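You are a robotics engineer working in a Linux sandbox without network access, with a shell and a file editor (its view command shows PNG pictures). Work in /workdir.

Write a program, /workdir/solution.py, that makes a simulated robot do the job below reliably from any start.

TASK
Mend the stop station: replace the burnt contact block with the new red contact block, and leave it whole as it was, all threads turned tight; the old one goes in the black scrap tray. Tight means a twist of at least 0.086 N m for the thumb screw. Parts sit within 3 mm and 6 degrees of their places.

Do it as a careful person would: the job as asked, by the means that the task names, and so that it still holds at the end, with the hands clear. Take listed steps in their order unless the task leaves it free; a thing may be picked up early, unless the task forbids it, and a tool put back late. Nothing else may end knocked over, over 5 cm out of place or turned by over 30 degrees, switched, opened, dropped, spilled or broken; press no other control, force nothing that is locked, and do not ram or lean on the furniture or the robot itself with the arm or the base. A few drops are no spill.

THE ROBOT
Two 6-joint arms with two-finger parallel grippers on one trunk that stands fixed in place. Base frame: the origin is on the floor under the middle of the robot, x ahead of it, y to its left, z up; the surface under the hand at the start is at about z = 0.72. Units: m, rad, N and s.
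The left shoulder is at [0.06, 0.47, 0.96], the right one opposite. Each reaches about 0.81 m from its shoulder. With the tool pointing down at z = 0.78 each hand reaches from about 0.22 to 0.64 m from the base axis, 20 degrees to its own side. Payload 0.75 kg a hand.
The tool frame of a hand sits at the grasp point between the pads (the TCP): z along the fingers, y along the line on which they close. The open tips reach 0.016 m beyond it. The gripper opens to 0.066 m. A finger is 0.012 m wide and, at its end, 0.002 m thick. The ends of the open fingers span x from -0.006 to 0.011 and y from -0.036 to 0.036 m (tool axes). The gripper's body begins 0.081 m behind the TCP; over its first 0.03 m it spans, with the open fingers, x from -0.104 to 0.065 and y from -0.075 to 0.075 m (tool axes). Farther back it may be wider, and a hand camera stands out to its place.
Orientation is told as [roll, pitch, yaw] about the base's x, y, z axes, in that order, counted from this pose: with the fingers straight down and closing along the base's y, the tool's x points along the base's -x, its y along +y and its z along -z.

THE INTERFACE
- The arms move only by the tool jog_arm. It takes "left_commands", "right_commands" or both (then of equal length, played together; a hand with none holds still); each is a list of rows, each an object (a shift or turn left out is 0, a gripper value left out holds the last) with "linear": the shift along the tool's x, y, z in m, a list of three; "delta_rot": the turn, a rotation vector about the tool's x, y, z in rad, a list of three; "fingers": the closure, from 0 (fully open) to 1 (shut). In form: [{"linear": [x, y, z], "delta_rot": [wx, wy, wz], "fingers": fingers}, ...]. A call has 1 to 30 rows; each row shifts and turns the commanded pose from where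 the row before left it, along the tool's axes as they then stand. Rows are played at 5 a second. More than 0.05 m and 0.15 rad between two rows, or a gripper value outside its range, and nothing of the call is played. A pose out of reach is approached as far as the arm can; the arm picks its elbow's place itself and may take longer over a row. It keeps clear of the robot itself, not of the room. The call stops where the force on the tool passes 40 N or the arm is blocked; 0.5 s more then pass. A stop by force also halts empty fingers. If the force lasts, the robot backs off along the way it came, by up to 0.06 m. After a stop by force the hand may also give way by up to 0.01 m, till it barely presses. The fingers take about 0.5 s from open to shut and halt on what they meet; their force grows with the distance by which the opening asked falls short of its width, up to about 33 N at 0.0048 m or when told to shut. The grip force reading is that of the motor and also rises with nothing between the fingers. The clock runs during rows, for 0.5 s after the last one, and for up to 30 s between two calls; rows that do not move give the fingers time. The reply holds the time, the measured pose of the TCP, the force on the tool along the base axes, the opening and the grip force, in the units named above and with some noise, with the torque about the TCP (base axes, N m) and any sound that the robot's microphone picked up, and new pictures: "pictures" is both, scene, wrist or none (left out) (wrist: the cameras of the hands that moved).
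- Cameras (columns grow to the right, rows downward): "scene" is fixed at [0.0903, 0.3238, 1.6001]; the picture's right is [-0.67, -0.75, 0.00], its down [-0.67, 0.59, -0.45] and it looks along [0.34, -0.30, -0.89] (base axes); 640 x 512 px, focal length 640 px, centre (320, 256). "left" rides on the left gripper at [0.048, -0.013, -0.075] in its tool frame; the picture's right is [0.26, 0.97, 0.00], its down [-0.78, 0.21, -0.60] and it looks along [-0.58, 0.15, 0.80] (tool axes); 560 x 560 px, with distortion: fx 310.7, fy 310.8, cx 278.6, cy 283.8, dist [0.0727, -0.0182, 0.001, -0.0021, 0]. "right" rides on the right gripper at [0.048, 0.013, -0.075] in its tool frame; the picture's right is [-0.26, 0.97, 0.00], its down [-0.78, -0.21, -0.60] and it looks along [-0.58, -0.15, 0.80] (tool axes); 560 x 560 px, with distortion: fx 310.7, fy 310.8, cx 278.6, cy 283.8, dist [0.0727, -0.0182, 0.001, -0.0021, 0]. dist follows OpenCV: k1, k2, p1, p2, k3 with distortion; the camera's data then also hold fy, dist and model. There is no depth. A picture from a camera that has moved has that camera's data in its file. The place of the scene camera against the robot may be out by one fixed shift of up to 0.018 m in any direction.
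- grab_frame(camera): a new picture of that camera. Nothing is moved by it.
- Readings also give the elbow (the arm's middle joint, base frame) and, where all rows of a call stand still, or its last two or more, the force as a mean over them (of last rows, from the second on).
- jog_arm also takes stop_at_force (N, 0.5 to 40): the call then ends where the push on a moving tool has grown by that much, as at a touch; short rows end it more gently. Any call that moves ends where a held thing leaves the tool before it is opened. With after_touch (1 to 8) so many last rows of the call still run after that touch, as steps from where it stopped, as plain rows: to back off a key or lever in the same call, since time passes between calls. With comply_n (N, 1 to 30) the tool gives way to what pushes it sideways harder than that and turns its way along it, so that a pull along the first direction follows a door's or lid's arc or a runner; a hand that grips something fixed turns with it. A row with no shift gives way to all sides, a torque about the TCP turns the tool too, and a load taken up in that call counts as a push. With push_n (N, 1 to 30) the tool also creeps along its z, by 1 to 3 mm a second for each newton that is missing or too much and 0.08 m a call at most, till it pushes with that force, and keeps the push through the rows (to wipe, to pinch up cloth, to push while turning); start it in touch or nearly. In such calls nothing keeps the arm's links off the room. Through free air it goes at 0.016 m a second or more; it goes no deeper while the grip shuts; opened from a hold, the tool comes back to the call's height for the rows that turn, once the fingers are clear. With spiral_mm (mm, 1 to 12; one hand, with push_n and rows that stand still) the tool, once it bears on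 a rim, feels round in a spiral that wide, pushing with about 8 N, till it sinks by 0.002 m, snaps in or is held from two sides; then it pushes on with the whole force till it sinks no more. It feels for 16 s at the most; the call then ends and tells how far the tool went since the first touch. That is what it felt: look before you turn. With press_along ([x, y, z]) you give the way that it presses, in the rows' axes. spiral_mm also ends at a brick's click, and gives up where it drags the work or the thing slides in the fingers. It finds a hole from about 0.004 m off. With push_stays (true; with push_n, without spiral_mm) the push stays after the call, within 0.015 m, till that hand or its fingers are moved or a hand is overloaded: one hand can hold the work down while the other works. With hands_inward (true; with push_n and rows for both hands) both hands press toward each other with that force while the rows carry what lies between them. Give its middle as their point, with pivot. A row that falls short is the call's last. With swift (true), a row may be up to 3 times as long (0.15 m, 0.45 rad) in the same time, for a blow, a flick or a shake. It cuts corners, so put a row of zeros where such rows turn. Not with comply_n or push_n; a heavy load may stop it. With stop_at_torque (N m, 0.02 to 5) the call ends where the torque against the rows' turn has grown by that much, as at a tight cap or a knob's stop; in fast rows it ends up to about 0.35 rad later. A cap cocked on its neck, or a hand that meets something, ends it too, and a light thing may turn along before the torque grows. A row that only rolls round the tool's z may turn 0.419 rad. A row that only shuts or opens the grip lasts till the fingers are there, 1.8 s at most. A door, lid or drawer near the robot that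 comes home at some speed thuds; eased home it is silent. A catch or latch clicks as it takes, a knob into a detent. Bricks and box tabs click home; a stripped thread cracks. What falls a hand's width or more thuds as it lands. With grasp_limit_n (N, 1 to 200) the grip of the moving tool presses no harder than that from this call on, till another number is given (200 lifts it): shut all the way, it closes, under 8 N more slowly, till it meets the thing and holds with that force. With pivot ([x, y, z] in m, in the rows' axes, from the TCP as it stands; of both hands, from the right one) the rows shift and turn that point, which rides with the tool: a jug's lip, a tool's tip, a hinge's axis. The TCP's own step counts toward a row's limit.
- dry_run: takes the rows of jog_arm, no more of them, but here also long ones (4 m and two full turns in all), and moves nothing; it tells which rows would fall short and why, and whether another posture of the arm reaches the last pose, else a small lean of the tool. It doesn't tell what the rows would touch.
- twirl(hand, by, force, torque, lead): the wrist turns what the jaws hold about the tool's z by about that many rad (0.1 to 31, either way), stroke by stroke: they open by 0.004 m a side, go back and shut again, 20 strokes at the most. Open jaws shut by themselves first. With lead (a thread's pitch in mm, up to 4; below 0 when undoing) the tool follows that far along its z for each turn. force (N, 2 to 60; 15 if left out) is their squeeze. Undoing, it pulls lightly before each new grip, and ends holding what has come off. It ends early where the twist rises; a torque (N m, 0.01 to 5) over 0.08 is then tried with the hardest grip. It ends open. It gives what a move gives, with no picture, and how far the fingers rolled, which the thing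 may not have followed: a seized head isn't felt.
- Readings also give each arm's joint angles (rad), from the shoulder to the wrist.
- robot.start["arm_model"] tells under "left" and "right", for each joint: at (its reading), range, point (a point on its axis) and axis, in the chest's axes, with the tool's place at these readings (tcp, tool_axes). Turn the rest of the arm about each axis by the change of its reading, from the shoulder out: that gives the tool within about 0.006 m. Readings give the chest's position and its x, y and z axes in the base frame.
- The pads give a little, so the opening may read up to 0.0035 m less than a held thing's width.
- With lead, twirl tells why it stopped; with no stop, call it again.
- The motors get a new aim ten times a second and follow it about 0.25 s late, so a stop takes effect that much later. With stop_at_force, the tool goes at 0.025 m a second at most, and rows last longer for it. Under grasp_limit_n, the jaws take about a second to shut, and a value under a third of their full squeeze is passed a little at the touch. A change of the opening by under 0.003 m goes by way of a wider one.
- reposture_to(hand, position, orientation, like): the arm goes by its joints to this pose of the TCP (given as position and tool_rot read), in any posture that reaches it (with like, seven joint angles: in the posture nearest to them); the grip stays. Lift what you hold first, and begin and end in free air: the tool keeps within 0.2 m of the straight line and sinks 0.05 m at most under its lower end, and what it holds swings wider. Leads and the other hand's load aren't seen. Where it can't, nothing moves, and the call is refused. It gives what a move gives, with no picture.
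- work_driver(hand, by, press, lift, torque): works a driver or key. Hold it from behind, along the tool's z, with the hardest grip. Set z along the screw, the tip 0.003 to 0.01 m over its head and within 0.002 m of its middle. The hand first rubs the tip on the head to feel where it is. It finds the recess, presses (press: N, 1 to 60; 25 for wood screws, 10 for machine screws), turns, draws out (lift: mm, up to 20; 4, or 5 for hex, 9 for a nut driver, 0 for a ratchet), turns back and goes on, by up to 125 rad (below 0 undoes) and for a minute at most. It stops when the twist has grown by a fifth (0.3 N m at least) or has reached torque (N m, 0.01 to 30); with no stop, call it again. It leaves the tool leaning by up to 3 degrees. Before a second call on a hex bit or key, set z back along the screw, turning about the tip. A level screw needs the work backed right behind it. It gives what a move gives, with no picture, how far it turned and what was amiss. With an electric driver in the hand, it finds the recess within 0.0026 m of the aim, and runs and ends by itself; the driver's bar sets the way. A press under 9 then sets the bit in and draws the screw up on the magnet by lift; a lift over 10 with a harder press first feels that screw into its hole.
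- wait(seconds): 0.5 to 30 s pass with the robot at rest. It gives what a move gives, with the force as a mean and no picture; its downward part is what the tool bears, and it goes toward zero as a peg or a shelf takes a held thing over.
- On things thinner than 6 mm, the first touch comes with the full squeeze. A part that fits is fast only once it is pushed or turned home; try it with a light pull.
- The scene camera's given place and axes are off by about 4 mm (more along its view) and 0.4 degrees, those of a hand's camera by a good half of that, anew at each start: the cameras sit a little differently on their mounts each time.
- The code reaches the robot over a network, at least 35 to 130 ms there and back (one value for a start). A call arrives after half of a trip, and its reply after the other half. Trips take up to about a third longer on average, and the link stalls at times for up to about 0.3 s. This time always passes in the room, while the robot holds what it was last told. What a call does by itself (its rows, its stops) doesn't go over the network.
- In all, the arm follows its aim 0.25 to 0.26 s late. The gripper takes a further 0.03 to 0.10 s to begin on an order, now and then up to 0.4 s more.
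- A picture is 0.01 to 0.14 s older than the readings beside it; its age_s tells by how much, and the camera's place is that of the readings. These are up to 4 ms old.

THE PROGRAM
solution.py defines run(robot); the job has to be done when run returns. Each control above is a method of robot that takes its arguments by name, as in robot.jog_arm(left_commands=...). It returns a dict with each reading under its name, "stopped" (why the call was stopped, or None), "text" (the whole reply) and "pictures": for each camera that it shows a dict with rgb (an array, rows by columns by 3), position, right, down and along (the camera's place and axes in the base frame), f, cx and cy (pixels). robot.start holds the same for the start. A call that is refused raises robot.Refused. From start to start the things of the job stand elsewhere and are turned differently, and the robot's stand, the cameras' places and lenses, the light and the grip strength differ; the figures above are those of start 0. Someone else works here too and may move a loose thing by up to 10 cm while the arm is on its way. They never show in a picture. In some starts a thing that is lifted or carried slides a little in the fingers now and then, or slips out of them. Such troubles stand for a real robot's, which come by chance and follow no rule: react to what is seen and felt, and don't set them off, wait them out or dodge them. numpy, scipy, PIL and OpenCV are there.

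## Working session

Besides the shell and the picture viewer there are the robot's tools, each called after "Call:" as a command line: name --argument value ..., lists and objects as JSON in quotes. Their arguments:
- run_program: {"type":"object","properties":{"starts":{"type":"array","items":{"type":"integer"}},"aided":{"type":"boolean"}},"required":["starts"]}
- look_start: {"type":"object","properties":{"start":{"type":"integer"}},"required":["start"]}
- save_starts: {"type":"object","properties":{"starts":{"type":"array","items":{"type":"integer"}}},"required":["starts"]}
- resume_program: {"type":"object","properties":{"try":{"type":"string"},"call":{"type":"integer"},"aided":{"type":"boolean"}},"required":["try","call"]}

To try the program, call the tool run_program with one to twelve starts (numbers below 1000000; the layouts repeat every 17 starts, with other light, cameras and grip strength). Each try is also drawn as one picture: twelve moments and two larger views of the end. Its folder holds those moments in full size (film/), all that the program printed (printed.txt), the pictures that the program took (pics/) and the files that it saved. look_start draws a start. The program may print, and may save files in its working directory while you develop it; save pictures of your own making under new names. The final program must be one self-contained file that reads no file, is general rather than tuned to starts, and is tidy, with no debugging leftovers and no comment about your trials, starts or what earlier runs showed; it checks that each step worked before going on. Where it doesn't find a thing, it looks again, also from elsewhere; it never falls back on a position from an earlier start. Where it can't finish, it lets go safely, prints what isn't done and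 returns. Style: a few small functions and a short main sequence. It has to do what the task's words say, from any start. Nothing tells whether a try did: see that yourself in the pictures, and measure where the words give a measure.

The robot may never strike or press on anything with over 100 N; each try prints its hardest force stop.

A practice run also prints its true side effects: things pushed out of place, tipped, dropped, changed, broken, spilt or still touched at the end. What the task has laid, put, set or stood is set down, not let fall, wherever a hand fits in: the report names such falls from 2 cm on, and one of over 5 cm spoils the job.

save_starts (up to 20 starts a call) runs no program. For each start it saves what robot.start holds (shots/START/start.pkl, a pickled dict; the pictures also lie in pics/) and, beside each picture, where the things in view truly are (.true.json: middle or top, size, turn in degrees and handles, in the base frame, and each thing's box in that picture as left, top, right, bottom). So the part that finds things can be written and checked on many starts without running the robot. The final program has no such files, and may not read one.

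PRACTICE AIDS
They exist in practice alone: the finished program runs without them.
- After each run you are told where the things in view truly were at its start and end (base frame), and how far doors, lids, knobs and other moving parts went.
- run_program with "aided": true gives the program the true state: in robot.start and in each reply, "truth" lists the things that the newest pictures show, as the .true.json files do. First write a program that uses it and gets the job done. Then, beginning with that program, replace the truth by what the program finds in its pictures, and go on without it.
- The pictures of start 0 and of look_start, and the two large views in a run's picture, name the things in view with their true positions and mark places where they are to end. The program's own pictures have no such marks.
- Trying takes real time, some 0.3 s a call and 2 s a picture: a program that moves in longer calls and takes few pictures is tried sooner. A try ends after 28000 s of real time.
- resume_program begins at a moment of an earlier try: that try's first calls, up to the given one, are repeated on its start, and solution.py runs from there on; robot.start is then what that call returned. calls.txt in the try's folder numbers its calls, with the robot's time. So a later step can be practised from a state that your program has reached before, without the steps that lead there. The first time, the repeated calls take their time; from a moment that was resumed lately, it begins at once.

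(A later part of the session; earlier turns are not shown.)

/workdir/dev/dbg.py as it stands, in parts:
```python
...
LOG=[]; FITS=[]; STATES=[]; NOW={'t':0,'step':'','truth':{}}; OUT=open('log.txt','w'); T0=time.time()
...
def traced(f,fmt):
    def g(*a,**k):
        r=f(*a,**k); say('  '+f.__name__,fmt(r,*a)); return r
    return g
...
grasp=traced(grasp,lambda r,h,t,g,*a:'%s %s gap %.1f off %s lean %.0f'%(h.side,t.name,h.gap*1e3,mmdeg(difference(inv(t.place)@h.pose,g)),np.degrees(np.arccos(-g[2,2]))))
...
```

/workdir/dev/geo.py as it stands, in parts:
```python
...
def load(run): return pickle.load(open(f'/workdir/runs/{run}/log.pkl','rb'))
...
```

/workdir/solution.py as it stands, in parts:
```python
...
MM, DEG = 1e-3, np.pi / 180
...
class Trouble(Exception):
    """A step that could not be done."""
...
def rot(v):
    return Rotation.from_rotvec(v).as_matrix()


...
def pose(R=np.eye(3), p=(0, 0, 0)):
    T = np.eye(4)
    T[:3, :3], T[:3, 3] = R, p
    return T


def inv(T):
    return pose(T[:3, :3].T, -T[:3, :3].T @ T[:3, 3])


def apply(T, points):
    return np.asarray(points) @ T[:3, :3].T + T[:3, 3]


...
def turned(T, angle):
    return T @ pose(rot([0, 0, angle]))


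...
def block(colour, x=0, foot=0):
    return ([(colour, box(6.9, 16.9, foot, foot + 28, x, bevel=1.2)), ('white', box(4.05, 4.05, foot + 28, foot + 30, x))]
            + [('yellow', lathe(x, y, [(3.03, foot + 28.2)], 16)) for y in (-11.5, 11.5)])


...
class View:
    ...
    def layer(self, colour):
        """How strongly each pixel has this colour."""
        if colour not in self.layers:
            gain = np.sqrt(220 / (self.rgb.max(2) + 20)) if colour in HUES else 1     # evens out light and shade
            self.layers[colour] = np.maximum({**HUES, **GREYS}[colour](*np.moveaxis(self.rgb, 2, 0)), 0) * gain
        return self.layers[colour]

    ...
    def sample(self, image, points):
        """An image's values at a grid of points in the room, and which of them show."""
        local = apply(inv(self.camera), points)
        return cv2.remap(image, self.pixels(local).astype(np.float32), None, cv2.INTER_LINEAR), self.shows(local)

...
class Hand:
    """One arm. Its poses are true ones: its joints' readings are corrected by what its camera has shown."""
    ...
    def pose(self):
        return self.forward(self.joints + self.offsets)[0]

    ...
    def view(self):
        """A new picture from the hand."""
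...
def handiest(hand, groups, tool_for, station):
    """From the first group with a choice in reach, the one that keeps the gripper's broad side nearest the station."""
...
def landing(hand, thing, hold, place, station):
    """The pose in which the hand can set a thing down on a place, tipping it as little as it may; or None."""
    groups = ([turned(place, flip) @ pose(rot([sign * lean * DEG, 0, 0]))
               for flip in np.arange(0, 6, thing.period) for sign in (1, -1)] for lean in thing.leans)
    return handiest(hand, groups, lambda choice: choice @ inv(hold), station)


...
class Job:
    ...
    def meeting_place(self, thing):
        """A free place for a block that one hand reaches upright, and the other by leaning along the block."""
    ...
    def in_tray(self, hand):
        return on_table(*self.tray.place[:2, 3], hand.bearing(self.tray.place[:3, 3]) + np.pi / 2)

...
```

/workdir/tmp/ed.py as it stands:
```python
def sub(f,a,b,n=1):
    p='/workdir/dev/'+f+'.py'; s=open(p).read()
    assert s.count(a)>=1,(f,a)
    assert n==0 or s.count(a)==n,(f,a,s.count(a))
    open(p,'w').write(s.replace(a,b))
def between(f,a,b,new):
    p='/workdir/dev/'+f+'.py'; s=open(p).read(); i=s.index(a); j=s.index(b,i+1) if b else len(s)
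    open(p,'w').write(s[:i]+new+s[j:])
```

```bash
cd /workdir && cat dev/e_hand.py dev/f_job.py
```

```text
# ---------------------------------------------------------------- handling things

CARRY = 0.075                       # height of a carried thing's underside over the table
HEAD_TOP, HEAD_GRIP, HEAD_OPEN = 72, 79, 0.025
PITCH, TRAVEL, STROKE = 0.8, 5, 5.5
TWIST = 0.1                         # the twist, N m, at which a screw counts as tight


def approach(hand, thing, local, heights):
    """Brings the tool, or its load, down by steps (mm) to a pose in a thing's frame, measuring the thing at each."""
    for height in heights:
        target = raised(thing.place @ local, height * MM) @ inv(hand.hold)
        hand.settle(hand.drawn_in(target) if height > 15 else target, (0.6 + height / 25) * MM, (6 + height / 3) * MM)
        if height == 0:
            hand.relax()
        view = look(hand, thing, 0.03 * (height > 40))
    return view


def handiest(hand, groups, tool_for, station):
    """From the first group with a choice in reach, the one that keeps the gripper's broad side nearest the station."""
    def cost(choice):
        tool = tool_for(choice)
        roll = wrap(yaw_of(tool) - hand.bearing(tool[:3, 3]))
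        return np.linalg.norm((apply(tool, [-0.1, 0, 0]) - station.place[:3, 3])[:2]) + 0.04 * abs(roll)

    for group in groups:
        choices = [choice for choice in group if hand.reaches(raised(tool_for(choice), 0.015))]
        if choices:
            return min(choices, key=cost)
    return None


def grip_on(hand, thing, station):
    """The tool's pose in a thing's frame at which the hand can grip it, leaning as little as it may; or None."""
    groups = ([upright([0, 0, thing.height * MM], yaw) @ pose(rot([0, sign * lean * DEG, 0])) @ pose(p=[-3 * MM, 0, 0])
               for yaw in thing.yaws for sign in (1, -1)] for lean in thing.leans)
    return handiest(hand, groups, lambda grip: thing.place @ grip, station)


def landing(hand, thing, hold, place, station):
    """The pose in which the hand can set a thing down on a place, tipping it as little as it may; or None."""
    groups = ([turned(place, flip) @ pose(rot([sign * lean * DEG, 0, 0]))
               for flip in np.arange(len(thing.yaws)) * np.pi for sign in (1, -1)] for lean in thing.leans)
    return handiest(hand, groups, lambda choice: choice @ inv(hold), station)


def grasp(hand, thing, grip, guide):
    """Shuts the fingers on a thing, steering by a guide: the thing itself, or what it sits in."""
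    if grip is None:
        raise Trouble(f'the {thing.name} is out of reach')
    inside = inv(guide.place) @ thing.place
    hand.hover(thing.place @ grip)
    hand.fingers(thing.opening)
    approach(hand, guide, inside @ grip, (45, 20, 0))
    thing.place = guide.place @ inside
    hand.fingers(0, thing.squeeze)
    if abs(hand.gap - thing.width) > 3 * MM:
        raise Trouble(f'the fingers missed the {thing.name}')


def carry_height(hand):
    """The height of the tool at which its load clears the things on the table."""
    return hand.pose[2, 3] + TABLE + CARRY - apply(hand.pose @ hand.hold, hand.load.points)[:, 2].min()


def lift(hand, thing):
    hand.load, hand.hold = thing, inv(hand.pose) @ thing.place
    hand.rise(hand.pose[2, 3] + 0.015, 0.003)
    hand.rise(carry_height(hand), 0.012)
    picture(hand)


def carry(hand, place):
    hand.hover(place @ inv(hand.hold), carry_height(hand))


def release(hand, rest):
    """Opens the fingers and draws them up; the load then rests with its frame this high over the table."""
    thing = hand.load
    thing.place, thing.rest = hand.pose @ hand.hold, rest
    hand.load, hand.hold = None, np.eye(4)
    hand.fingers(thing.opening)
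    hand.rise(hand.pose[2, 3] + 0.035, 0.007)


def set_down(hand, place, floor=0):
    """Lowers the load until a floor (so high over the table) bears it, and lets go."""
    thing = hand.load
    if place is None:
        raise Trouble(f'the place for the {thing.name} is out of reach')
    place = raised(place, TABLE + floor - apply(place, thing.points)[:, 2].min())
    carry(hand, place)
    hand.move(raised(place, 0.012) @ inv(hand.hold), 0.012)
    hand.move(raised(place, 0.001) @ inv(hand.hold), 0.003)
    hand.press(4)
    if (hand.pose @ hand.hold)[2, 3] > place[2, 3] + 7 * MM:
        raise Trouble(f'the {thing.name} met something on its way down')
    release(hand, floor - thing.points[:, 2].min())


def push_home(hand, base, seat, mouth, force):
    """Steps the load down into a seat, which begins to guide it at the height of its mouth (mm), and lets go."""
    def stands_off(height):
        return 'snap' not in hand.heard and (hand.pose @ hand.hold - base.place @ seat)[2, 3] > height

    thing, hand.heard = hand.load, ''
    hand.settle(raised(base.place @ seat, (mouth + 4) * MM) @ inv(hand.hold), 0.5 * MM, 0.004)
    for height in np.arange(mouth + 2.5, -0.6, -1.5) * MM:
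        hand.move(raised(base.place @ seat, height) @ inv(hand.hold), 0.001)
        if stands_off(height + 3.3 * MM):
            raise Trouble(f'the {thing.name} jams on its way in')
    hand.press(force)
    if stands_off(2.5 * MM):
        raise Trouble(f'the {thing.name} does not go home')
    release(hand, seat[2, 3])


def check_seated(hand, thing, base):
    look(hand, thing)
    miss = difference(thing.place, base.place)
    if abs(miss[2]) > 2.5 * MM or np.linalg.norm(miss[3:5]) > 2 * DEG:
        raise Trouble(f'the {thing.name} does not sit flat on the base')


def hold_down(hand, base):
    """Presses the base to the table with shut fingers on its blue block, leaning in to leave the other hand room."""
    place, across = base.place, wrap(hand.bearing(base.at(50, 0, 0)) - yaw_of(base.place) - np.pi)
    tools = [pose(rot([0, 0, np.pi + k * across]) @ rot([0, -45 * DEG, 0]) @ DOWN, np.array([52, -10, 32]) * MM)
             @ pose(p=np.array([-7.5, 0, -16.4]) * MM) for k in (0.3, 0.6, 1)]
    local = next((tool for tool in tools if hand.reaches(raised(base.place @ tool, 0.01))), tools[-1])
    hand.other.park()
    hand.rise(HIGH)
    hand.move(hand.drawn_in(raised(base.place @ local, 0.16)))
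    approach(hand, base, local, (70,))
    hand.fingers(0)
    approach(hand, base, local, (25, 7))
    for height in (4, 1.5, -0.5):
        hand.move(raised(base.place @ local, height * MM), 0.002)
    hand.press(8, push_stays=True)
    hand.state, base.place = 'pressing', place


def screw_rise(hand, lid, screw):
    """How far (mm) a screw's head stands over the lid: the height at which its far rim shows against the yellow."""
    inward = np.arctan2(-screw[1] / 26, -screw[0] / 95)
    tools = [upright(np.r_[screw, 105] * MM, inward + turn * DEG) @ pose(p=[0.012, 0, 0]) for turn in (0, 35, -35)]
    local = next((tool for tool in tools if hand.reaches(hand.drawn_in(lid.place @ tool))), tools[0])
    hand.hover(lid.place @ local)
    hand.fingers(OPEN)
    hand.settle(hand.drawn_in(lid.place @ local), 3 * MM, 0.02)
    view = look(hand, lid, 0.03)
    away = np.array(screw) * MM - apply(inv(lid.place), view.camera[:3, 3])[:2]
    a, rises = np.meshgrid(np.arctan2(away[1], away[0]) + np.linspace(-0.8, 0.8, 21), np.arange(-3, 15, 0.25))
    inner, outer = (view.sample(view.layer('yellow'), apply(lid.place, MM * np.dstack(
        [screw[0] + r * np.cos(a), screw[1] + r * np.sin(a), HEAD_TOP + rises])))[0] for r in (7.4, 8.6))
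    return rises[(outer - inner).mean(1).argmax(), 0]


def over_screw(hand, lid, screw, height, way):
    """The tool over a screw, its wrist wound up for a stroke (way 1 tightens, -1 undoes)."""
    point = lid.at(*screw, height)
    return upright(point, hand.bearing(point) + way * STROKE / 2)


def reach_screw(hand, lid, screw, way):
    hand.hover(over_screw(hand, lid, screw, HEAD_GRIP, way))
    hand.fingers(HEAD_OPEN)
    hand.settle(over_screw(hand, lid, screw, HEAD_GRIP + 22, way), 1.5 * MM, 0.02)


def stroke(hand, lid, screw, rise, way, squeeze, **stop):
    """Grips a screw's head, turns it, lets go and winds the wrist back. Gives the angle that it turned."""
    look(hand, lid)
    target = upright(lid.at(*screw, HEAD_GRIP + rise), yaw_of(hand.pose))
    if not hand.near(target, 1.5 * MM):
        hand.settle(target, 0.9 * MM)
        hand.relax()
    before = hand.joints[5]
    stopped = hand.jog([grip_row(0)] + roll_rows(way * STROKE) + [STILL], grasp_limit_n=squeeze, **stop)['stopped']
    if stopped:
        hand.lead = np.zeros(6)
    if not 0.012 < hand.gap < 0.018 or (stopped and 'torque' not in stopped):
        raise Trouble('the fingers lost the screw')
    angle = abs(hand.joints[5] - before)
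    hand.play([grip_row(HEAD_OPEN)] + roll_rows(-way * (angle if stopped else STROKE)))
    return angle


# ---------------------------------------------------------------- the job

STANDS = [(0, (0.3, 0.5)), (0, (0.3, 0.3)), (0, (0.42, 0.25)), (0, (0.32, 0.05)), (1, (0.34, 0.0))]


class Job:
    """The hands, the things, and the steps; each step can be begun again after a trouble."""

    def __init__(self, robot):
        self.hands = self.left, self.right = Hand(robot, 'left'), Hand(robot, 'right')
        self.left.other, self.right.other = self.right, self.left
        blocks = dict(spread=SMALL, height=29, width=0.013, opening=0.023, leans=(0, 10, 20, 25, 30))
        self.lid = Thing('lid', LID, LARGE, period=2 * np.pi, height=75, yaws=(0,), width=0.03, opening=0.045)
        self.plate = Thing('plate', PLATE, LARGE, height=56, yaws=(np.pi / 2,), width=0.055, squeeze=18)
        self.new, self.burnt = Thing('new block', block('red'), **blocks), Thing('burnt block', BURNT, **blocks)
        self.base, self.tray = Thing('base', BOSSES + PLATE, LARGE, period=2 * np.pi), Thing('tray', TRAY, SMALL)
        self.station, self.on_table = self.lid, [self.lid]
        self.home = self.free = self.seat = None

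    def refresh(self, thing):
        """Looks for a thing, unless its place is known."""
        if not thing.sure:
            find(self.hands, thing, [other for other in self.on_table if other is not thing])

    def find_things(self):
        for thing in (self.new, self.tray):
            self.refresh(thing)
            self.on_table += [thing] * (thing not in self.on_table)

    def calibrate(self):
        calibrate(self.hands, self.lid)
        self.home, self.lid.sure = self.lid.place, True

    def survey(self):
        self.refresh(self.lid)
        self.free = survey([(self.hands[k], point, EYES[0]) for k, point in STANDS], self.lid)

    def free_places(self, thing, yaws, margin):
        """The places for a thing, and the room at each, with a margin round the other things of the job."""
        others = [other for other in self.on_table if other is not thing]
        return free_places(self.free & np.all([other.beside(FIELD, margin) for other in others], 0), thing, yaws)

    def overreach(self, places):
        """By how much the station, at these places (x, y, yaw), lies beyond what the hands reach."""
        def at(x, y):
            spun = (x + 1j * y) * MM * np.exp(1j * places[:, 2])
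            return places[:, :2] + np.c_[spun.real, spun.imag]

        screws = [np.minimum(*(hand.distance(at(*screw)) for hand in self.hands)) - 0.592 for screw in SCREWS]
        return np.max(screws + [self.right.distance(at(50, 0)) - 0.705, self.left.distance(at(0, 0)) - 0.585], 0)

    def slide_station(self, place):
        """Slides the shut station over the table by the collar of its middle button."""
        hand, lid = self.left, self.lid
        grasp(hand, lid, grip_on(hand, lid, lid), lid)
        hold = inv(hand.pose) @ lid.place
        hand.move(raised(lid.place, 3 * MM) @ inv(hold), 0.002)
        hand.settle(raised(place, 3 * MM) @ inv(hold), 2 * MM, 0.006)
        hand.move(place @ inv(hold), 0.002)
        hand.load, hand.hold = lid, hold
        release(hand, 0)
        look(hand, lid)

    def draw_station_near(self):
        self.refresh(self.lid)
        now = np.r_[self.lid.place[:2, 3], yaw_of(self.lid.place)]
        if self.overreach(now[None])[0] > 0:
            self.survey()
            places, room = self.free_places(self.lid, now[2] + np.array([0, -8, 8]) * DEG, 0.015)
            cost = np.linalg.norm((places - now) * [1, 1, 0.1], axis=1) + 2 * np.maximum(0.012 - room, 0)
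            self.slide_station(cheapest(places, cost, (room > 4 * MM) & (self.overreach(places) < -0.01), 'station'))

    def slide_station_back(self):
        self.refresh(self.lid)
        moved = difference(self.lid.place, self.home)
        if np.linalg.norm(moved[:2]) > 0.02 or abs(moved[5]) > 10 * DEG:
            self.slide_station(self.home)

    def screw_hand(self, screw):
        self.refresh(self.lid)
        left, right = (hand.distance(self.lid.at(*screw, 0)) for hand in self.hands)
        return self.left if left < max(0.57, right) else self.right

    def undo(self, screw):
        hand, lid = self.screw_hand(screw), self.lid
        rise = np.clip(screw_rise(hand, lid, screw) - 1, 0, TRAVEL)
        reach_screw(hand, lid, screw, -1)
        for k in range(8):
            angle = stroke(hand, lid, screw, rise, -1, 18 if k else FULL)
            rise = min(rise + PITCH * angle / (2 * np.pi), TRAVEL)
        if screw_rise(hand, lid, screw) < 0.6 * TRAVEL:
            raise Trouble('the screw has not come up')

    def tighten(self, screw):
        hand, lid = self.screw_hand(screw), self.lid
        rise, stops = np.clip(screw_rise(hand, lid, screw), 0, TRAVEL), 0
        reach_screw(hand, lid, screw, 1)
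        for _ in range(13):
            angle = stroke(hand, lid, screw, rise, 1, 30, stop_at_torque=TWIST)
            rise = max(rise - PITCH * angle / (2 * np.pi), 0)
            if stops and angle < 1.5:
                break
            stops = angle < STROKE - 0.2
        else:
            raise Trouble('the screw does not get tight')
        if screw_rise(hand, lid, screw) > 0.4 * TRAVEL:
            raise Trouble('the screw has not gone down')

    def take(self, thing):
        """Gets the lid or the plate into the left hand."""
        if self.left.load is not thing:
            self.refresh(thing)
            grasp(self.left, thing, grip_on(self.left, thing, self.station), thing)
            if thing is self.station:
                self.base.place, self.base.sure, self.station = thing.level, True, self.base
                self.on_table.append(self.base)
            lift(self.left, thing)

    def lay_aside(self, thing):
        """Takes the lid or the plate off, and lays it on a free place near the left arm."""
        now = np.r_[self.station.place[:2, 3], yaw_of(self.station.place)]
        if thing.place is None:
            thing.place, thing.sure = self.base.level, True
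        self.take(thing)
        places, room = self.free_places(thing, now[2] + np.arange(-45, 91, 15) * DEG, 0.022)
        cost = np.linalg.norm((places - now) * [1, 1, 0.08], axis=1) + 12 * np.maximum(0.02 - room, 0)
        handy = (abs(self.left.distance(places) - 0.38) < 0.14) & (self.right.distance(places) > 0.86)
        place = cheapest(places, cost, handy & (room > 4 * MM), thing.name)
        set_down(self.left, landing(self.left, thing, self.left.hold, place, self.station))
        self.on_table += [thing] * (thing not in self.on_table)
        look(self.left, thing)

    def find_burnt_seat(self):
        """Tells the two red seats apart: only the sound block has a white plunger."""
        hand, base = self.left, self.base
        base.shape = open_base(hidden=RED_SEATS)
        self.refresh(base)
        local = upright([-0.04, 0, 0.1], np.pi / 2)
        hand.hover(base.place @ local)
        hand.fingers(OPEN)
        view = approach(hand, base, local, (10,))
        plungers = [apply(base.place, box(2, 2, 34, 34, x)) for x in RED_SEATS]
        white = view.sample(view.layer('white'), np.array(plungers))[0].mean(1)
        if white.min() > 0.6 * white.max():
            raise Trouble('the burnt block cannot be told from the sound one')
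        burnt, sound = np.array(RED_SEATS)[white.argsort()]
        self.seat, self.sound = pose(p=np.array([burnt, 0, SEAT_FLOOR]) * MM), sound
        base.shape = open_base([sound], [burnt])

    def pull_burnt(self):
        hand, base, burnt = self.left, self.base, self.burnt
        if burnt.place is not None:
            return
        self.refresh(base)
        hold_down(self.right, base)
        seated = Thing(burnt.name, BURNT, SMALL, height=29, width=burnt.width, opening=burnt.opening)
        seated.place = base.place @ self.seat
        grasp(hand, seated, grip_on(hand, seated, base), base)
        start, hand.heard = hand.pose, ''
        hand.move(raised(start, 0.013), 0.002)
        if 'pop' not in hand.heard:
            hand.move(start, 0.002)
            raise Trouble('the burnt block does not come out')
        burnt.place, burnt.sure, base.shape = hand.pose @ inv(start) @ seated.place, True, open_base([self.sound])
        self.right.state = 'busy'
        lift(hand, burnt)

    def meeting_place(self, thing):
        """A free place for a block that one hand reaches upright, and the other by leaning along the block."""
        places, room = self.free_places(thing, [hand.bearing((0.35, 0)) + np.pi / 2 for hand in self.hands], 8 * MM)
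        by_left = places[:, 2] == places[0, 2]
        left, right = (hand.distance(places) for hand in self.hands)
        leaning, straight = np.where(by_left, [left, right], [right, left])
        cost = 8 * np.maximum(0.028 - room, 0) + np.maximum(left, 0.56) + 0.5 * np.maximum(right, 0.56)
        return cheapest(places, cost, (leaning < 0.645) & (straight < 0.575) & (room > 8 * MM), thing.name)

    def fetch(self, hand, thing):
        """Gets a block into a hand; if it can't reach the block, the other hand stands it where both can."""
        other = hand.other
        if thing not in (hand.load, other.load):
            self.refresh(thing)
            if grip_on(hand, thing, self.station) is None:
                grasp(other, thing, grip_on(other, thing, self.station), thing)
                lift(other, thing)
        if other.load is thing:
            set_down(other, landing(other, thing, other.hold, self.meeting_place(thing), self.station))
            look(other, thing)
        if hand.load is not thing:
            grasp(hand, thing, grip_on(hand, thing, self.station), thing)
            lift(hand, thing)

    def in_tray(self, hand):
        return on_table(*self.tray.place[:2, 3], hand.bearing(self.tray.place[:3, 3]) + np.pi / 2)

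    def scrap_burnt(self):
        burnt, tray = self.burnt, self.tray
        self.refresh(tray)
        hand = self.left if self.left.distance(tray.place[:3, 3]) < 0.69 else self.right
        self.fetch(hand, burnt)
        carry(hand, landing(hand, burnt, hand.hold, self.in_tray(hand), self.station))
        look(hand, tray, 0.03)
        set_down(hand, landing(hand, burnt, hand.hold, self.in_tray(hand), self.station), 4 * MM)
        hand.view()

    def fit_new(self):
        hand, base, new = self.left, self.base, self.new
        self.refresh(base)
        self.fetch(hand, new)
        seat = handiest(hand, [[self.seat, turned(self.seat, np.pi)]], lambda seat: base.place @ seat @ inv(hand.hold), base)
        carry(hand, base.place @ seat)
        approach(hand, base, seat, (45, 19, 11))
        push_home(hand, base, seat, SEAT_RIM - SEAT_FLOOR, 10)
        base.shape = open_base(RED_SEATS)
        self.on_table.remove(new)

    def fit_plate(self):
        hand, base = self.left, self.base
        self.refresh(base)
        self.take(self.plate)
        carry(hand, base.place)
        approach(hand, base, np.eye(4), (45, 28, 13))
        push_home(hand, base, np.eye(4), 7.5, 4)
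        check_seated(hand, self.plate, base)
        base.shape, base.place = BOSSES + PLATE, self.plate.place
        self.on_table.remove(self.plate)

    def fit_lid(self):
        hand, base = self.left, self.base
        self.refresh(base)
        self.take(self.lid)
        aside = pose(p=[0, 0.088, 0])
        carry(hand, base.place @ aside)
        approach(hand, base, aside, (52,))
        carry(hand, base.place)
        push_home(hand, base, np.eye(4), 11.5, 5)
        check_seated(hand, self.lid, base)
        self.station = self.lid
        self.on_table.remove(base)

    def back_off(self):
        """After a trouble: lets go of what is not being carried, and rises clear."""
        for hand in self.hands:
            if hand.state != 'parked':
                hand.jog([STILL] * 5)
                if hand.load and abs(hand.gap - hand.load.width) > 4 * MM:
                    hand.load.sure = False
                    release(hand, -hand.load.points[:, 2].min())
                if not hand.load and hand.gap > 2 * MM:
                    hand.fingers(min(hand.gap + 0.01, OPEN))
                hand.rise(hand.pose[2, 3] + 0.02, 0.005)
                hand.rise(carry_height(hand) if hand.load else CLEAR)

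    def insist(self, step, *args):
        """Does a step, trying again after a trouble. False if it can't be done."""
        for attempt in range(5):
            try:
                if attempt:
                    self.back_off()
                step(*args)
                return True
            except Trouble as trouble:
                print('Trouble:', trouble)
        return False

    def leave(self):
        """Sets down what the hands still hold, and takes them clear."""
        self.back_off()
        for hand in self.hands:
            hand.park()


def cheapest(places, cost, allowed, name):
    if not allowed.any():
        raise Trouble(f'there is no free place for the {name}')
    return on_table(*places[allowed][cost[allowed].argmin()])


def run(robot):
    job = Job(robot)
    steps = [('find the station', job.calibrate),
             ('find the new block and the tray', job.find_things),
             ('draw the station into reach', job.draw_station_near),
             *(('undo a screw', job.undo, screw) for screw in SCREWS),
             ('find room on the table', job.survey),
             ('take the lid off', job.lay_aside, job.lid),
             ('take the plate off', job.lay_aside, job.plate),
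             ('find the burnt block', job.find_burnt_seat),
             ('pull the burnt block', job.pull_burnt),
             ('put the burnt block in the tray', job.scrap_burnt),
             ('fit the new block', job.fit_new),
             ('put the plate back', job.fit_plate),
             ('put the lid back', job.fit_lid),
             *(('tighten a screw', job.tighten, screw) for screw in SCREWS),
             ('slide the station back', job.slide_station_back)]
    while steps and job.insist(*steps[0][1:]):
        steps.pop(0)
    job.insist(job.leave)
    print('Not done: ' + '; '.join(step[0] for step in steps) if steps else 'Done.')
```

```bash
cd /workdir && cat dev/dbg.py dev/geo.py dev/show.py tmp/ed.py mk.sh
```

```text
import pickle, time, copy, traceback
np.set_printoptions(precision=3, suppress=True, linewidth=220)
LOG=[]; FITS=[]; STATES=[]; NOW={'t':0,'step':'','truth':{}}; OUT=open('log.txt','w'); T0=time.time()
def say(*a): print('%6.1f'%NOW['t'],*a,file=OUT,flush=True)
def mmdeg(d): return np.round(np.array(d)*[1e3,1e3,1e3,57.3,57.3,57.3],1)
_note=Hand.note
def _n(self,reply):
    r=_note(self,reply); NOW['t']=reply['t']; self.reply=reply
    if reply.get('heard') or reply.get('stopped'): say('    !',self.side,reply.get('heard') or '',(reply.get('stopped') or '')[:110])
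    return r
Hand.note=_n
_view=Hand.view
def _v(self):
    v=_view(self); r=self.reply; pic=dict(r['pictures'][self.side]); pic['rgb']=cv2.imencode('.jpg',pic['rgb'],[1,95])[1].tobytes(); v.k=len(LOG)
    LOG.append(dict(side=self.side,pic=pic,camera=v.camera.copy(),covers=v.covers,mount=self.mount.copy(),gap=self.gap,t=r['t'],truth=r.get('truth'),tag=NOW['step'],joints=self.joints,offsets=self.offsets))
    NOW['truth']={t['name']:t for t in sorted(r.get('truth') or [],key=lambda t:-np.linalg.norm(np.array(t.get('centre') or t.get('top'))[:2]-self.pose[:2,3]))}
    return v
Hand.view=_v
TRUE={'lid':'stop station lid','new block':'red contact block','burnt block':'burnt contact block','tray':'black scrap tray','base':'stop station base'}
def tr(name):
    t=NOW['truth'].get(TRUE.get(name)) or next((t for n,t in NOW['truth'].items() if name in n),None)
    return '' if not t else 'true %s %s tilt %s'%(t.get('centre'),t.get('yaw'),t.get('tilt'))
_refit=refit
def refit(view,shape,place,spread):
    s,p=_refit(view,shape,place,spread); NOW['fit']=(s,mmdeg(difference(p,place))); FITS.append((getattr(view,'k',-1),shape,place,p,s,spread,len(view.covers))); return s,p
_look=look
def look(hand,thing,*a):
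    NOW['fit']=(-1,0); old=thing.place
    try: return _look(hand,thing,*a)
    finally: say('  look',len(LOG)-1,hand.side[0],thing.name,'%.2f'%NOW['fit'][0],mmdeg(difference(thing.place,old)),'at',np.round(thing.place[:3,3],3),'%.0f'%np.degrees(yaw_of(thing.place)),tr(thing.name))
_check=check_load
def check_load(hand,view):
    NOW['fit']=(-1,0); load=hand.load; old=hand.hold
    try: return _check(hand,view)
    finally: say('  held',len(LOG)-1,hand.side[0],load.name,'%.2f'%NOW['fit'][0],mmdeg(difference(hand.hold,old)) if hand.hold is not old else 'kept','gap %.1f'%(hand.gap*1e3),tr(load.name))
_spot=spot
def spot(view,thing,*a):
    ok=_spot(view,thing,*a); say('  spot',getattr(view,'k','scene'),thing.name,ok,'' if not ok else (np.round(thing.place[:3,3],3),round(np.degrees(yaw_of(thing.place)))),tr(thing.name)); return ok
def traced(f,fmt):
    def g(*a,**k):
        r=f(*a,**k); say('  '+f.__name__,fmt(r,*a)); return r
    return g
fit_joints=traced(fit_joints,lambda r,hands,*a:'%.1f %s %s'%(r,np.round(np.degrees(hands[0].offsets),1),np.round(np.degrees(hands[1].offsets),1)))
true_mount=traced(true_mount,lambda r,v,m,g:'%.2f %s'%(r[0],np.round((r[1]-m)[:3,3]*1e3,1)))
screw_rise=traced(screw_rise,lambda r,*a:'%s view %d'%(r,len(LOG)-1))
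stroke=traced(stroke,lambda r,h,*a:'%.2f Tz %s'%(r,h.reply[h.side+'_wrist_torque'][2]))
cheapest=traced(cheapest,lambda r,p,c,a,n:'%s %s %.0f cost %.3f of %d'%(n,np.round(r[:2,3],3),np.degrees(yaw_of(r)),c[a].min(),a.sum()))
grasp=traced(grasp,lambda r,h,t,g,*a:'%s %s gap %.1f off %s lean %.0f'%(h.side,t.name,h.gap*1e3,mmdeg(difference(inv(t.place)@h.pose,g)),np.degrees(np.arccos(-g[2,2]))))
_press=Hand.press
def _p(self,f,**k):
    a=self.pose; _press(self,f,**k); say('  press',self.side,f,mmdeg(difference(self.pose,a)),self.reply[self.side+'_ft_force'],'z %.1f'%(((self.pose@self.hold)[2,3]-TABLE)*1e3))
Hand.press=_p
_move=Hand.move
def _m(self,target,step=.03):
    _move(self,target,step)
    if step<.0025: say('    move',mmdeg(difference(self.pose,target)),self.reply[self.side+'_ft_force'])
Hand.move=_m
_init=Trouble.__init__
def _t(self,*a): _init(self,*a); say('TROUBLE',*a)
Trouble.__init__=_t
_insist=Job.insist
RESUME=None
def snapshot(job):
    d={k:v for k,v in vars(job).items() if k not in('hands','left','right')}
    things={k:dict(vars(v)) for k,v in d.items() if isinstance(v,Thing) and k!='station'}
    name=lambda t: next((k for k in things if d[k] is t),None)
    return copy.deepcopy(dict(things=things,station=name(job.station),on_table=[name(t) for t in job.on_table],rest={k:v for k,v in d.items() if not isinstance(v,Thing) and k!='on_table'},
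        hands=[dict(offsets=h.offsets,mount=h.mount,hold=h.hold,state=h.state,lead=h.lead,load=name(h.load)) for h in job.hands]))
def restore(job,s,reply):
    for k,v in s['things'].items(): vars(getattr(job,k)).update(v)
    vars(job).update(s['rest']); job.station=getattr(job,s['station']); job.on_table=[getattr(job,k) for k in s['on_table']]
    for h,v in zip(job.hands,s['hands']): vars(h).update(v); h.load=v['load'] and getattr(job,v['load']); h.note(reply)
def _i(self,step,*args):
    k=NOW['k']=NOW.get('k',-1)+1
    if RESUME:
        if k<RESUME[1]: return True
        if k==RESUME[1]: restore(self,dict(pickle.load(open(f'/workdir/runs/{RESUME[0]}/log.pkl','rb'))['states'])[k],NOW['resumed'])
    NOW['step']=step.__name__; say('STEP',k,step.__name__,[getattr(a,'name',a) for a in args],'real %.0f cpu %.0f'%(time.time()-T0,time.process_time())); STATES.append((k,snapshot(self)))
    return _insist(self,step,*args)
Job.insist=_i
_run=run
def run(robot):
    if RESUME: NOW['resumed']=robot.start; robot.start=pickle.load(open(f'/workdir/runs/{RESUME[0]}/log.pkl','rb'))['start']
    try: _run(robot)
    except Exception: say(traceback.format_exc()); print(traceback.format_exc()[-600:])
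    finally: say('END real %.0f cpu %.0f'%(time.time()-T0,time.process_time())); pickle.dump(dict(views=LOG,fits=FITS,states=STATES,start=robot.start),open('log.pkl','wb'))
import pickle,sys,time
for f in('a_geom','b_vis','c_arm','d_find','e_hand','f_job'): exec(open(f'/workdir/dev/{f}.py').read())
np.set_printoptions(precision=4, suppress=True, linewidth=220)
def draw(v,shape,place,sc=2,im=None,col=(255,0,255)):
    if im is None: im=bgr(v,sc)
    for c,p,px,n in outline(v,shape,inv(v.camera)@place):
        for q in px: cv2.circle(im,tuple(np.round((q+.5)*sc-.5).astype(int)),1 if sc>1 else 0,col,-1)
    return im
def tile(ims,n,out):
    h=max(i.shape[0] for i in ims); w=max(i.shape[1] for i in ims); ims=[cv2.copyMakeBorder(i,0,h-i.shape[0],0,w-i.shape[1],0) for i in ims]
    while len(ims)%n: ims.append(ims[0]*0)
    cv2.imwrite(out,np.vstack([np.hstack(ims[i:i+n]) for i in range(0,len(ims),n)]))
def load(run): return pickle.load(open(f'/workdir/runs/{run}/log.pkl','rb'))
def mkview(l):
    pic=dict(l['pic'])
    if isinstance(pic['rgb'],bytes): pic['rgb']=cv2.imdecode(np.frombuffer(pic['rgb'],np.uint8),1)
    v=View(pic); v.tag,v.side,v.truth,v.t=l['tag'],l['side'],{t['name']:t for t in l['truth'] or []},l['t']; v.info=l
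    if 'camera' in l: v.camera,v.covers=l['camera'],list(l['covers'])
    elif l['side']!='scene': v.camera=l['carrier']@l['mount']; v.gap=l['gap']; v.covers=[apply(inv(l['mount']),b) for b in finger_bodies(v.gap)]
    return v
def logs(run):
    d=load(run); return [mkview(l) for l in (d['views'] if isinstance(d,dict) else d)]
def bgr(v,sc=1): return cv2.resize(v.rgb[...,::-1].astype(np.uint8),None,fx=sc,fy=sc,interpolation=cv2.INTER_AREA if sc<1 else cv2.INTER_CUBIC)
def tplace(t): c=t.get('centre') or t.get('top'); return on_table(c[0],c[1],t['yaw']*DEG)
# show.py run scale ncols view... : views with their fits drawn
exec(open('/workdir/dev/geo.py').read())
d=load(sys.argv[1]); sc=float(sys.argv[2]); ims=[]
for k in map(int,sys.argv[4:]):
    v=mkview(d['views'][k]); im=bgr(v,sc); all_covers=v.covers; txt='%d %s'%(k,v.tag)
    for j,shape,p0,p,s,spread,n in d['fits']:
        if j==k%len(d['views']): v.covers=all_covers[:n]; draw(v,shape,p,sc,im); txt+=' %.2f'%s
    cv2.putText(im,txt,(4,16),0,.5,(0,255,255),1); ims.append(im)
tile(ims,int(sys.argv[3]),'/workdir/tmp/m.png')
def sub(f,a,b,n=1):
    p='/workdir/dev/'+f+'.py'; s=open(p).read()
    assert s.count(a)>=1,(f,a)
    assert n==0 or s.count(a)==n,(f,a,s.count(a))
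    open(p,'w').write(s.replace(a,b))
def between(f,a,b,new):
    p='/workdir/dev/'+f+'.py'; s=open(p).read(); i=s.index(a); j=s.index(b,i+1) if b else len(s)
    open(p,'w').write(s[:i]+new+s[j:])
cat dev/a_geom.py dev/b_vis.py dev/c_arm.py dev/d_find.py dev/e_hand.py dev/f_job.py "$@" > solution.py
```

View /workdir/start0/pics/000_scene.png

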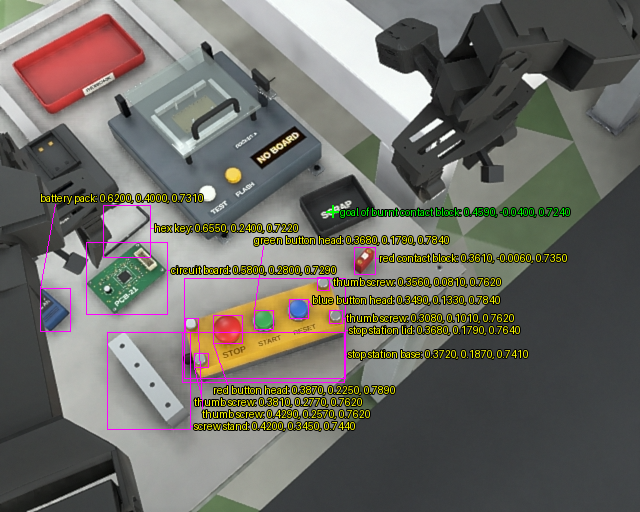

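```bash
cd /workdir && export OMP_NUM_THREADS=1 && python3 tmp/reach2.py 2>&1 | head -40; ls runs | tail -8; grep -E "STEP|TROUBLE|END" runs/025_start0/log.txt; cat shots/0/pics/000_scene.true.json 2>/dev/null | head -c 3000; df -h /workdir | tail -1
```

```text
 0 st (0.368 0.179) -113 | R blue 668 az   -3 | L burnt 405 green 424 | +screws L 443 488 R 623 625 | blk (0.36 -0.01) L 563 R 553 | tray (0.46 -0.04) L 648 R 587 | stand (0.42 0.345)
 1 st (0.353 0.066)  -73 | R blue 577 az  -49 | L burnt 436 green 499 | +screws L 583 597 R 528 570 | blk (0.46 0.07) L 570 R 669 | tray (0.41 -0.15) L 711 R 475 | stand (0.42 0.245)
 2 st (0.375 0.035) -125 | R blue 545 az    3 | L burnt 519 green 537 | +screws L 552 598 R 503 499 | blk (0.32 -0.14) L 665 R 421 | tray (0.44 -0.16) L 738 R 486 | stand (0.42 0.195)
 3 st (0.461 0.122)  -63 | R blue 692 az  -65 | L burnt 470 green 531 | +screws L 612 629 R 650 698 | blk (0.33 0.21) L 378 R 730 | tray (0.50 -0.07) L 692 R 596 | stand (0.47 0.295)
 4 st (0.344 -0.028) -138 | R blue 477 az   17 | L burnt 563 green 573 | +screws L 577 625 R 443 427 | blk (0.41 0.12) L 494 R 681 | tray (0.34 -0.20) L 723 R 395 | stand (0.37 0.195)
 5 st (0.329 0.140)  -91 | R blue 621 az  -25 | L burnt 377 green 426 | +screws L 488 517 R 569 592 | blk (0.26 0.08) L 437 R 589 | tray (0.45 0.03) L 593 R 633 | stand (0.42 0.395)
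 6 st (0.455 0.205) -127 | R blue 732 az    7 | L burnt 484 green 476 | +screws L 454 506 R 692 685 | blk (0.38 0.06) L 520 R 624 | tray (0.52 0.03) L 634 R 675 | stand (0.47 0.395)
 7 st (0.321 0.148)  -87 | R blue 626 az  -28 | L burnt 362 green 414 | +screws L 482 508 R 574 600 | blk (0.30 -0.07) L 592 R 466 | tray (0.45 0.10) L 537 R 697 | stand (0.42 0.345)
 8 st (0.462 0.109) -109 | R blue 657 az  -17 | L burnt 518 green 540 | +screws L 562 606 R 606 623 | blk (0.35 -0.08) L 623 R 481 | tray (0.46 -0.09) L 686 R 558 | stand (0.47 0.295)
 9 st (0.335 -0.006)  -93 | R blue 496 az  -30 | L burnt 495 green 550 | +screws L 620 644 R 444 472 | blk (0.42 -0.09) L 661 R 524 | tray (0.43 -0.19) L 752 R 465 | stand (0.37 0.195)
10 st (0.396 0.001)  -71 | R blue 551 az  -59 | L burnt 513 green 577 | +screws L 663 675 R 506 552 | blk (0.26 -0.22) L 719 R 319 | tray (0.41 -0.19) L 747 R 443 | stand (0.37 0.195)
11 st (0.410 0.068) -101 | R blue 596 az  -24 | L burnt 495 green 533 | +screws L 578 615 R 544 567 | blk (0.39 -0.10) L 655 R 496 | tray (0.48 -0.12) L 728 R 544 | stand (0.47 0.245)
12 st (0.391 0.129) -107 | R blue 636 az  -13 | L burnt 447 green 475 | +screws L 507 548 R 586 598 | blk (0.36 -0.04) L 590 R 526 | tray (0.46 -0.10) L 700 R 543 | stand (0.42 0.295)
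13 st (0.386 0.115)  -93 | R blue 625 az  -28 | L burnt 438 green 482 | +screws L 537 569 R 573 599 | blk (0.47 0.15) L 517 R 747 | tray (0.51 -0.03) L 671 R 634 | stand (0.47 0.345)
14 st (0.364 0.067)  -91 | R blue 574 az  -31 | L burnt 454 green 505 | +screws L 569 597 R 522 550 | blk (0.49 0.20) L 510 R 796 | tray (0.49 -0.05) L 672 R 601 | stand (0.47 0.295)
15 st (0.387 0.127) -108 | R blue 632 az  -12 | L burnt 446 green 474 | +screws L 505 547 R 583 594 | blk (0.35 0.32) L 327 R 844 | tray (0.53 0.04) L 638 R 693 | stand (0.47 0.345)
16 st (0.406 0.032)  -97 | R blue 566 az  -30 | L burnt 513 green 558 | +screws L 613 645 R 514 542 | blk (0.32 -0.10) L 622 R 456 | tray (0.41 -0.18) L 741 R 448 | stand (0.42 0.195)
024_start1
024_start10
024_start11
024_start3
024_start5
024_start6
025_start0
025_start5
   0.0 STEP 0 calibrate [] real 0 cpu 2
  58.9 STEP 1 find_things [] real 65 cpu 16
  83.5 STEP 2 draw_station_near [] real 93 cpu 22
  83.5 STEP 3 undo [(-95, -26)] real 93 cpu 22
 208.7 STEP 4 undo [(-95, 26)] real 249 cpu 24
 327.6 STEP 5 undo [(95, 26)] real 421 cpu 26
 483.0 STEP 6 undo [(95, -26)] real 579 cpu 28
 618.9 STEP 7 survey [] real 779 cpu 30
 641.3 STEP 8 lay_aside ['lid'] real 803 cpu 31
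 679.2 STEP 9 lay_aside ['plate'] real 859 cpu 32
 716.3 STEP 10 find_burnt_seat [] real 902 cpu 33
 729.5 STEP 11 pull_burnt [] real 914 cpu 34
 788.1 STEP 12 scrap_burnt [] real 988 cpu 37
 810.0 STEP 13 fit_new [] real 1014 cpu 38
 831.0 TROUBLE the new block is not where it was
 879.5 TROUBLE the new block is not where it was
 920.9 TROUBLE the new block is not where it was
 953.9 TROUBLE the new block is not where it was
1001.3 TROUBLE the new block is not where it was
1001.3 STEP 14 leave [] real 1187 cpu 49
1012.9 END real 1196 cpu 49
{"time_s": 0.0, "things": [{"name": "stop station base", "centre": [0.372, 0.187, 0.741], "size": [0.228, 0.072, 0.042], "yaw": -113.0, "tilt": 0, "foot_top_z": [0.72, 0.762], "box": [182, 332, 344, 382]}, {"name": "stop station lid", "centre": [0.368, 0.179, 0.764], "size": [0.21, 0.072, 0.044], "yaw": -113.0, "tilt": 0, "foot_top_z": [0.742, 0.786], "box": [184, 278, 345, 378]}, {"name": "red contact block", "centre": [0.361, -0.006, 0.735], "size": [0.014, 0.034, 0.03], "yaw": -170.0, "tilt": 0, "foot_top_z": [0.72, 0.75], "box": [354, 247, 375, 274]}, {"name": "red button head", "centre": [0.387, 0.225, 0.789], "size": [0.038, 0.038, 0.034], "yaw": -113.0, "tilt": 0, "foot_top_z": [0.772, 0.806], "box": [213, 315, 242, 343]}, {"name": "green button head", "centre": [0.368, 0.179, 0.784], "size": [0.025, 0.025, 0.023], "yaw": -113.0, "tilt": 0, "foot_top_z": [0.772, 0.795], "box": [254, 310, 273, 329]}, {"name": "blue button head", "centre": [0.349, 0.133, 0.784], "size": [0.025, 0.025, 0.023], "yaw": -113.0, "tilt": 0, "foot_top_z": [0.772, 0.795], "box": [289, 299, 308, 318]}, {"name": "thumb screw", "centre": [0.381, 0.277, 0.762], "size": [0.016, 0.016, 0.06], "yaw": -113.0, "tilt": 0, "foot_top_z": [0.732, 0.792], "box": [194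, 353, 208, 367]}, {"name": "thumb screw", "centre": [0.429, 0.257, 0.762], "size": [0.016, 0.016, 0.06], "yaw": -113.0, "tilt": 0, "foot_top_z": [0.732, 0.792], "box": [185, 318, 198, 332]}, {"name": "thumb screw", "centre": [0.308, 0.101, 0.762], "size": [0.016, 0.016, 0.06], "yaw": -113.0, "tilt": 0, "foot_top_z": [0.732, 0.792], "box": [329, 310, 342, 323]}, {"name": "thumb screw", "centre": [0.356, 0.081, 0.762], "size": [0.016, 0.016, 0.06], "yaw": -113.0, "tilt": 0, "foot_top_z": [0.732, 0.792], "box": [317, 277, 329, 290]}, {"name": "black scrap tray", "top": [0.459, -0.04, 0.724], "size": [0.094, 0.069], "yaw": -104.0}, {"name": "screw stand", "centre": [0.42, 0.345, 0.744], "size": [0.028, 0.14, 0.048], "yaw": -90.0, "tilt": 0, "foot_top_z": [0.72, 0.768], "box": [107, 332, 190, 429]}, {"name": "circuit board", "centre": [0.58, 0.28, 0.729], "size": [0.1, 0.07, 0.019], "yaw": -86.0, "tilt": 0, "foot_top_z": [0.72, 0.738], "box": [86, 242, 167, 314]}, {"name": "small white cup", "centre": [0.58, 0.5, 0.759], "size": [0.072, 0.07, 0.078], "yaw": -90.0, "tilt": 0, "foot_top_z": [0.72, 0.798]}, {"name": "battery pack", "centre": [0.62, 0.4, 0.731], "size": [0.038, 0.07, 0.022], "yaw": -80.0, "tilt": 0, "foot_top_z": [0.72, 0.742], "box": [40, 288, 70, 331]}, {"name": "hex key", "centre": [0.655, 0.24, 0.722], "size": [0.095, 0.036, 0.005], "yaw": -85.0, "tilt": 0, "foot_top_z": [0.72, 0.725], "handles": [[0.639, 0.248, 0.722]], "box": [103, 205, 150, 257]}]}/dev/vda        252G  2.4G   79G   3% /
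```

```bash
cd /workdir && cat > tmp/e1.py <<'EOF'
exec(open('/workdir/tmp/ed.py').read())
between('e_hand','def landing(','def grasp(','''def landing(hand, place, station, leans=(0,)):
    """The pose in which the hand can set its load down on a place, tipping it as little as it may."""
    groups = ([turned(place, flip) @ pose(rot([sign * lean * DEG, 0, 0]))
               for flip in np.arange(len(hand.load.yaws)) * np.pi for sign in (1, -1)] for lean in leans)
    choice = handiest(hand, groups, lambda choice: choice @ inv(hand.hold), station)
    if choice is None:
        raise Trouble(f'the place for the {hand.load.name} is out of reach')
    return choice


''')
sub('e_hand','''    if place is None:
        raise Trouble(f'the place for the {thing.name} is out of reach')
''','')
sub('e_hand','def hold_down(','''def rust_in(view, tray):
    """How much (square mm) of the tray's inside shows the colour of the burnt block."""
    inside = np.dstack(np.meshgrid(np.arange(-44, 45), np.arange(-32, 33), [18])) * MM
    rust, shows = view.sample(view.layer('rust'), apply(tray.place, inside))
    return ((rust > 40) & shows).sum()


def hold_down(''')
sub('f_job','landing(self.left, thing, self.left.hold, place, self.station)','landing(self.left, place, self.station)')
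sub('f_job','landing(other, thing, other.hold, self.meeting_place(thing), self.station)','landing(other, self.meeting_place(thing), self.station, thing.leans)')
sub('f_job','landing(hand, burnt, hand.hold, self.in_tray(hand), self.station)','landing(hand, self.in_tray(hand), self.station, burnt.leans)',2)
sub('f_job','''4 * MM)
        hand.view()
''','''4 * MM)
        rust_in(hand.view(), tray)
''')
sub('f_job','''        seat = handiest(hand, [[self.seat, turned(self.seat, np.pi)]], lambda seat: base.place @ seat @ inv(hand.hold), base)
''','''        seat = inv(base.place) @ landing(hand, base.place @ self.seat, base)
''')
sub('f_job','self.home = self.free = self.seat = None','self.home = self.free = self.seat = self.sound = None')
sub('f_job','except Trouble as trouble:','except (Trouble, self.left.robot.Refused) as trouble:')
sub('dbg',"_press=Hand.press","rust_in=traced(rust_in,lambda r,*a:'%s view %d'%(r,len(LOG)-1))\n_press=Hand.press")
EOF
python3 tmp/e1.py && sh mk.sh dev/dbg.py && python3 -c "import ast;ast.parse(open('solution.py').read())"
```

```text
(no output)
```

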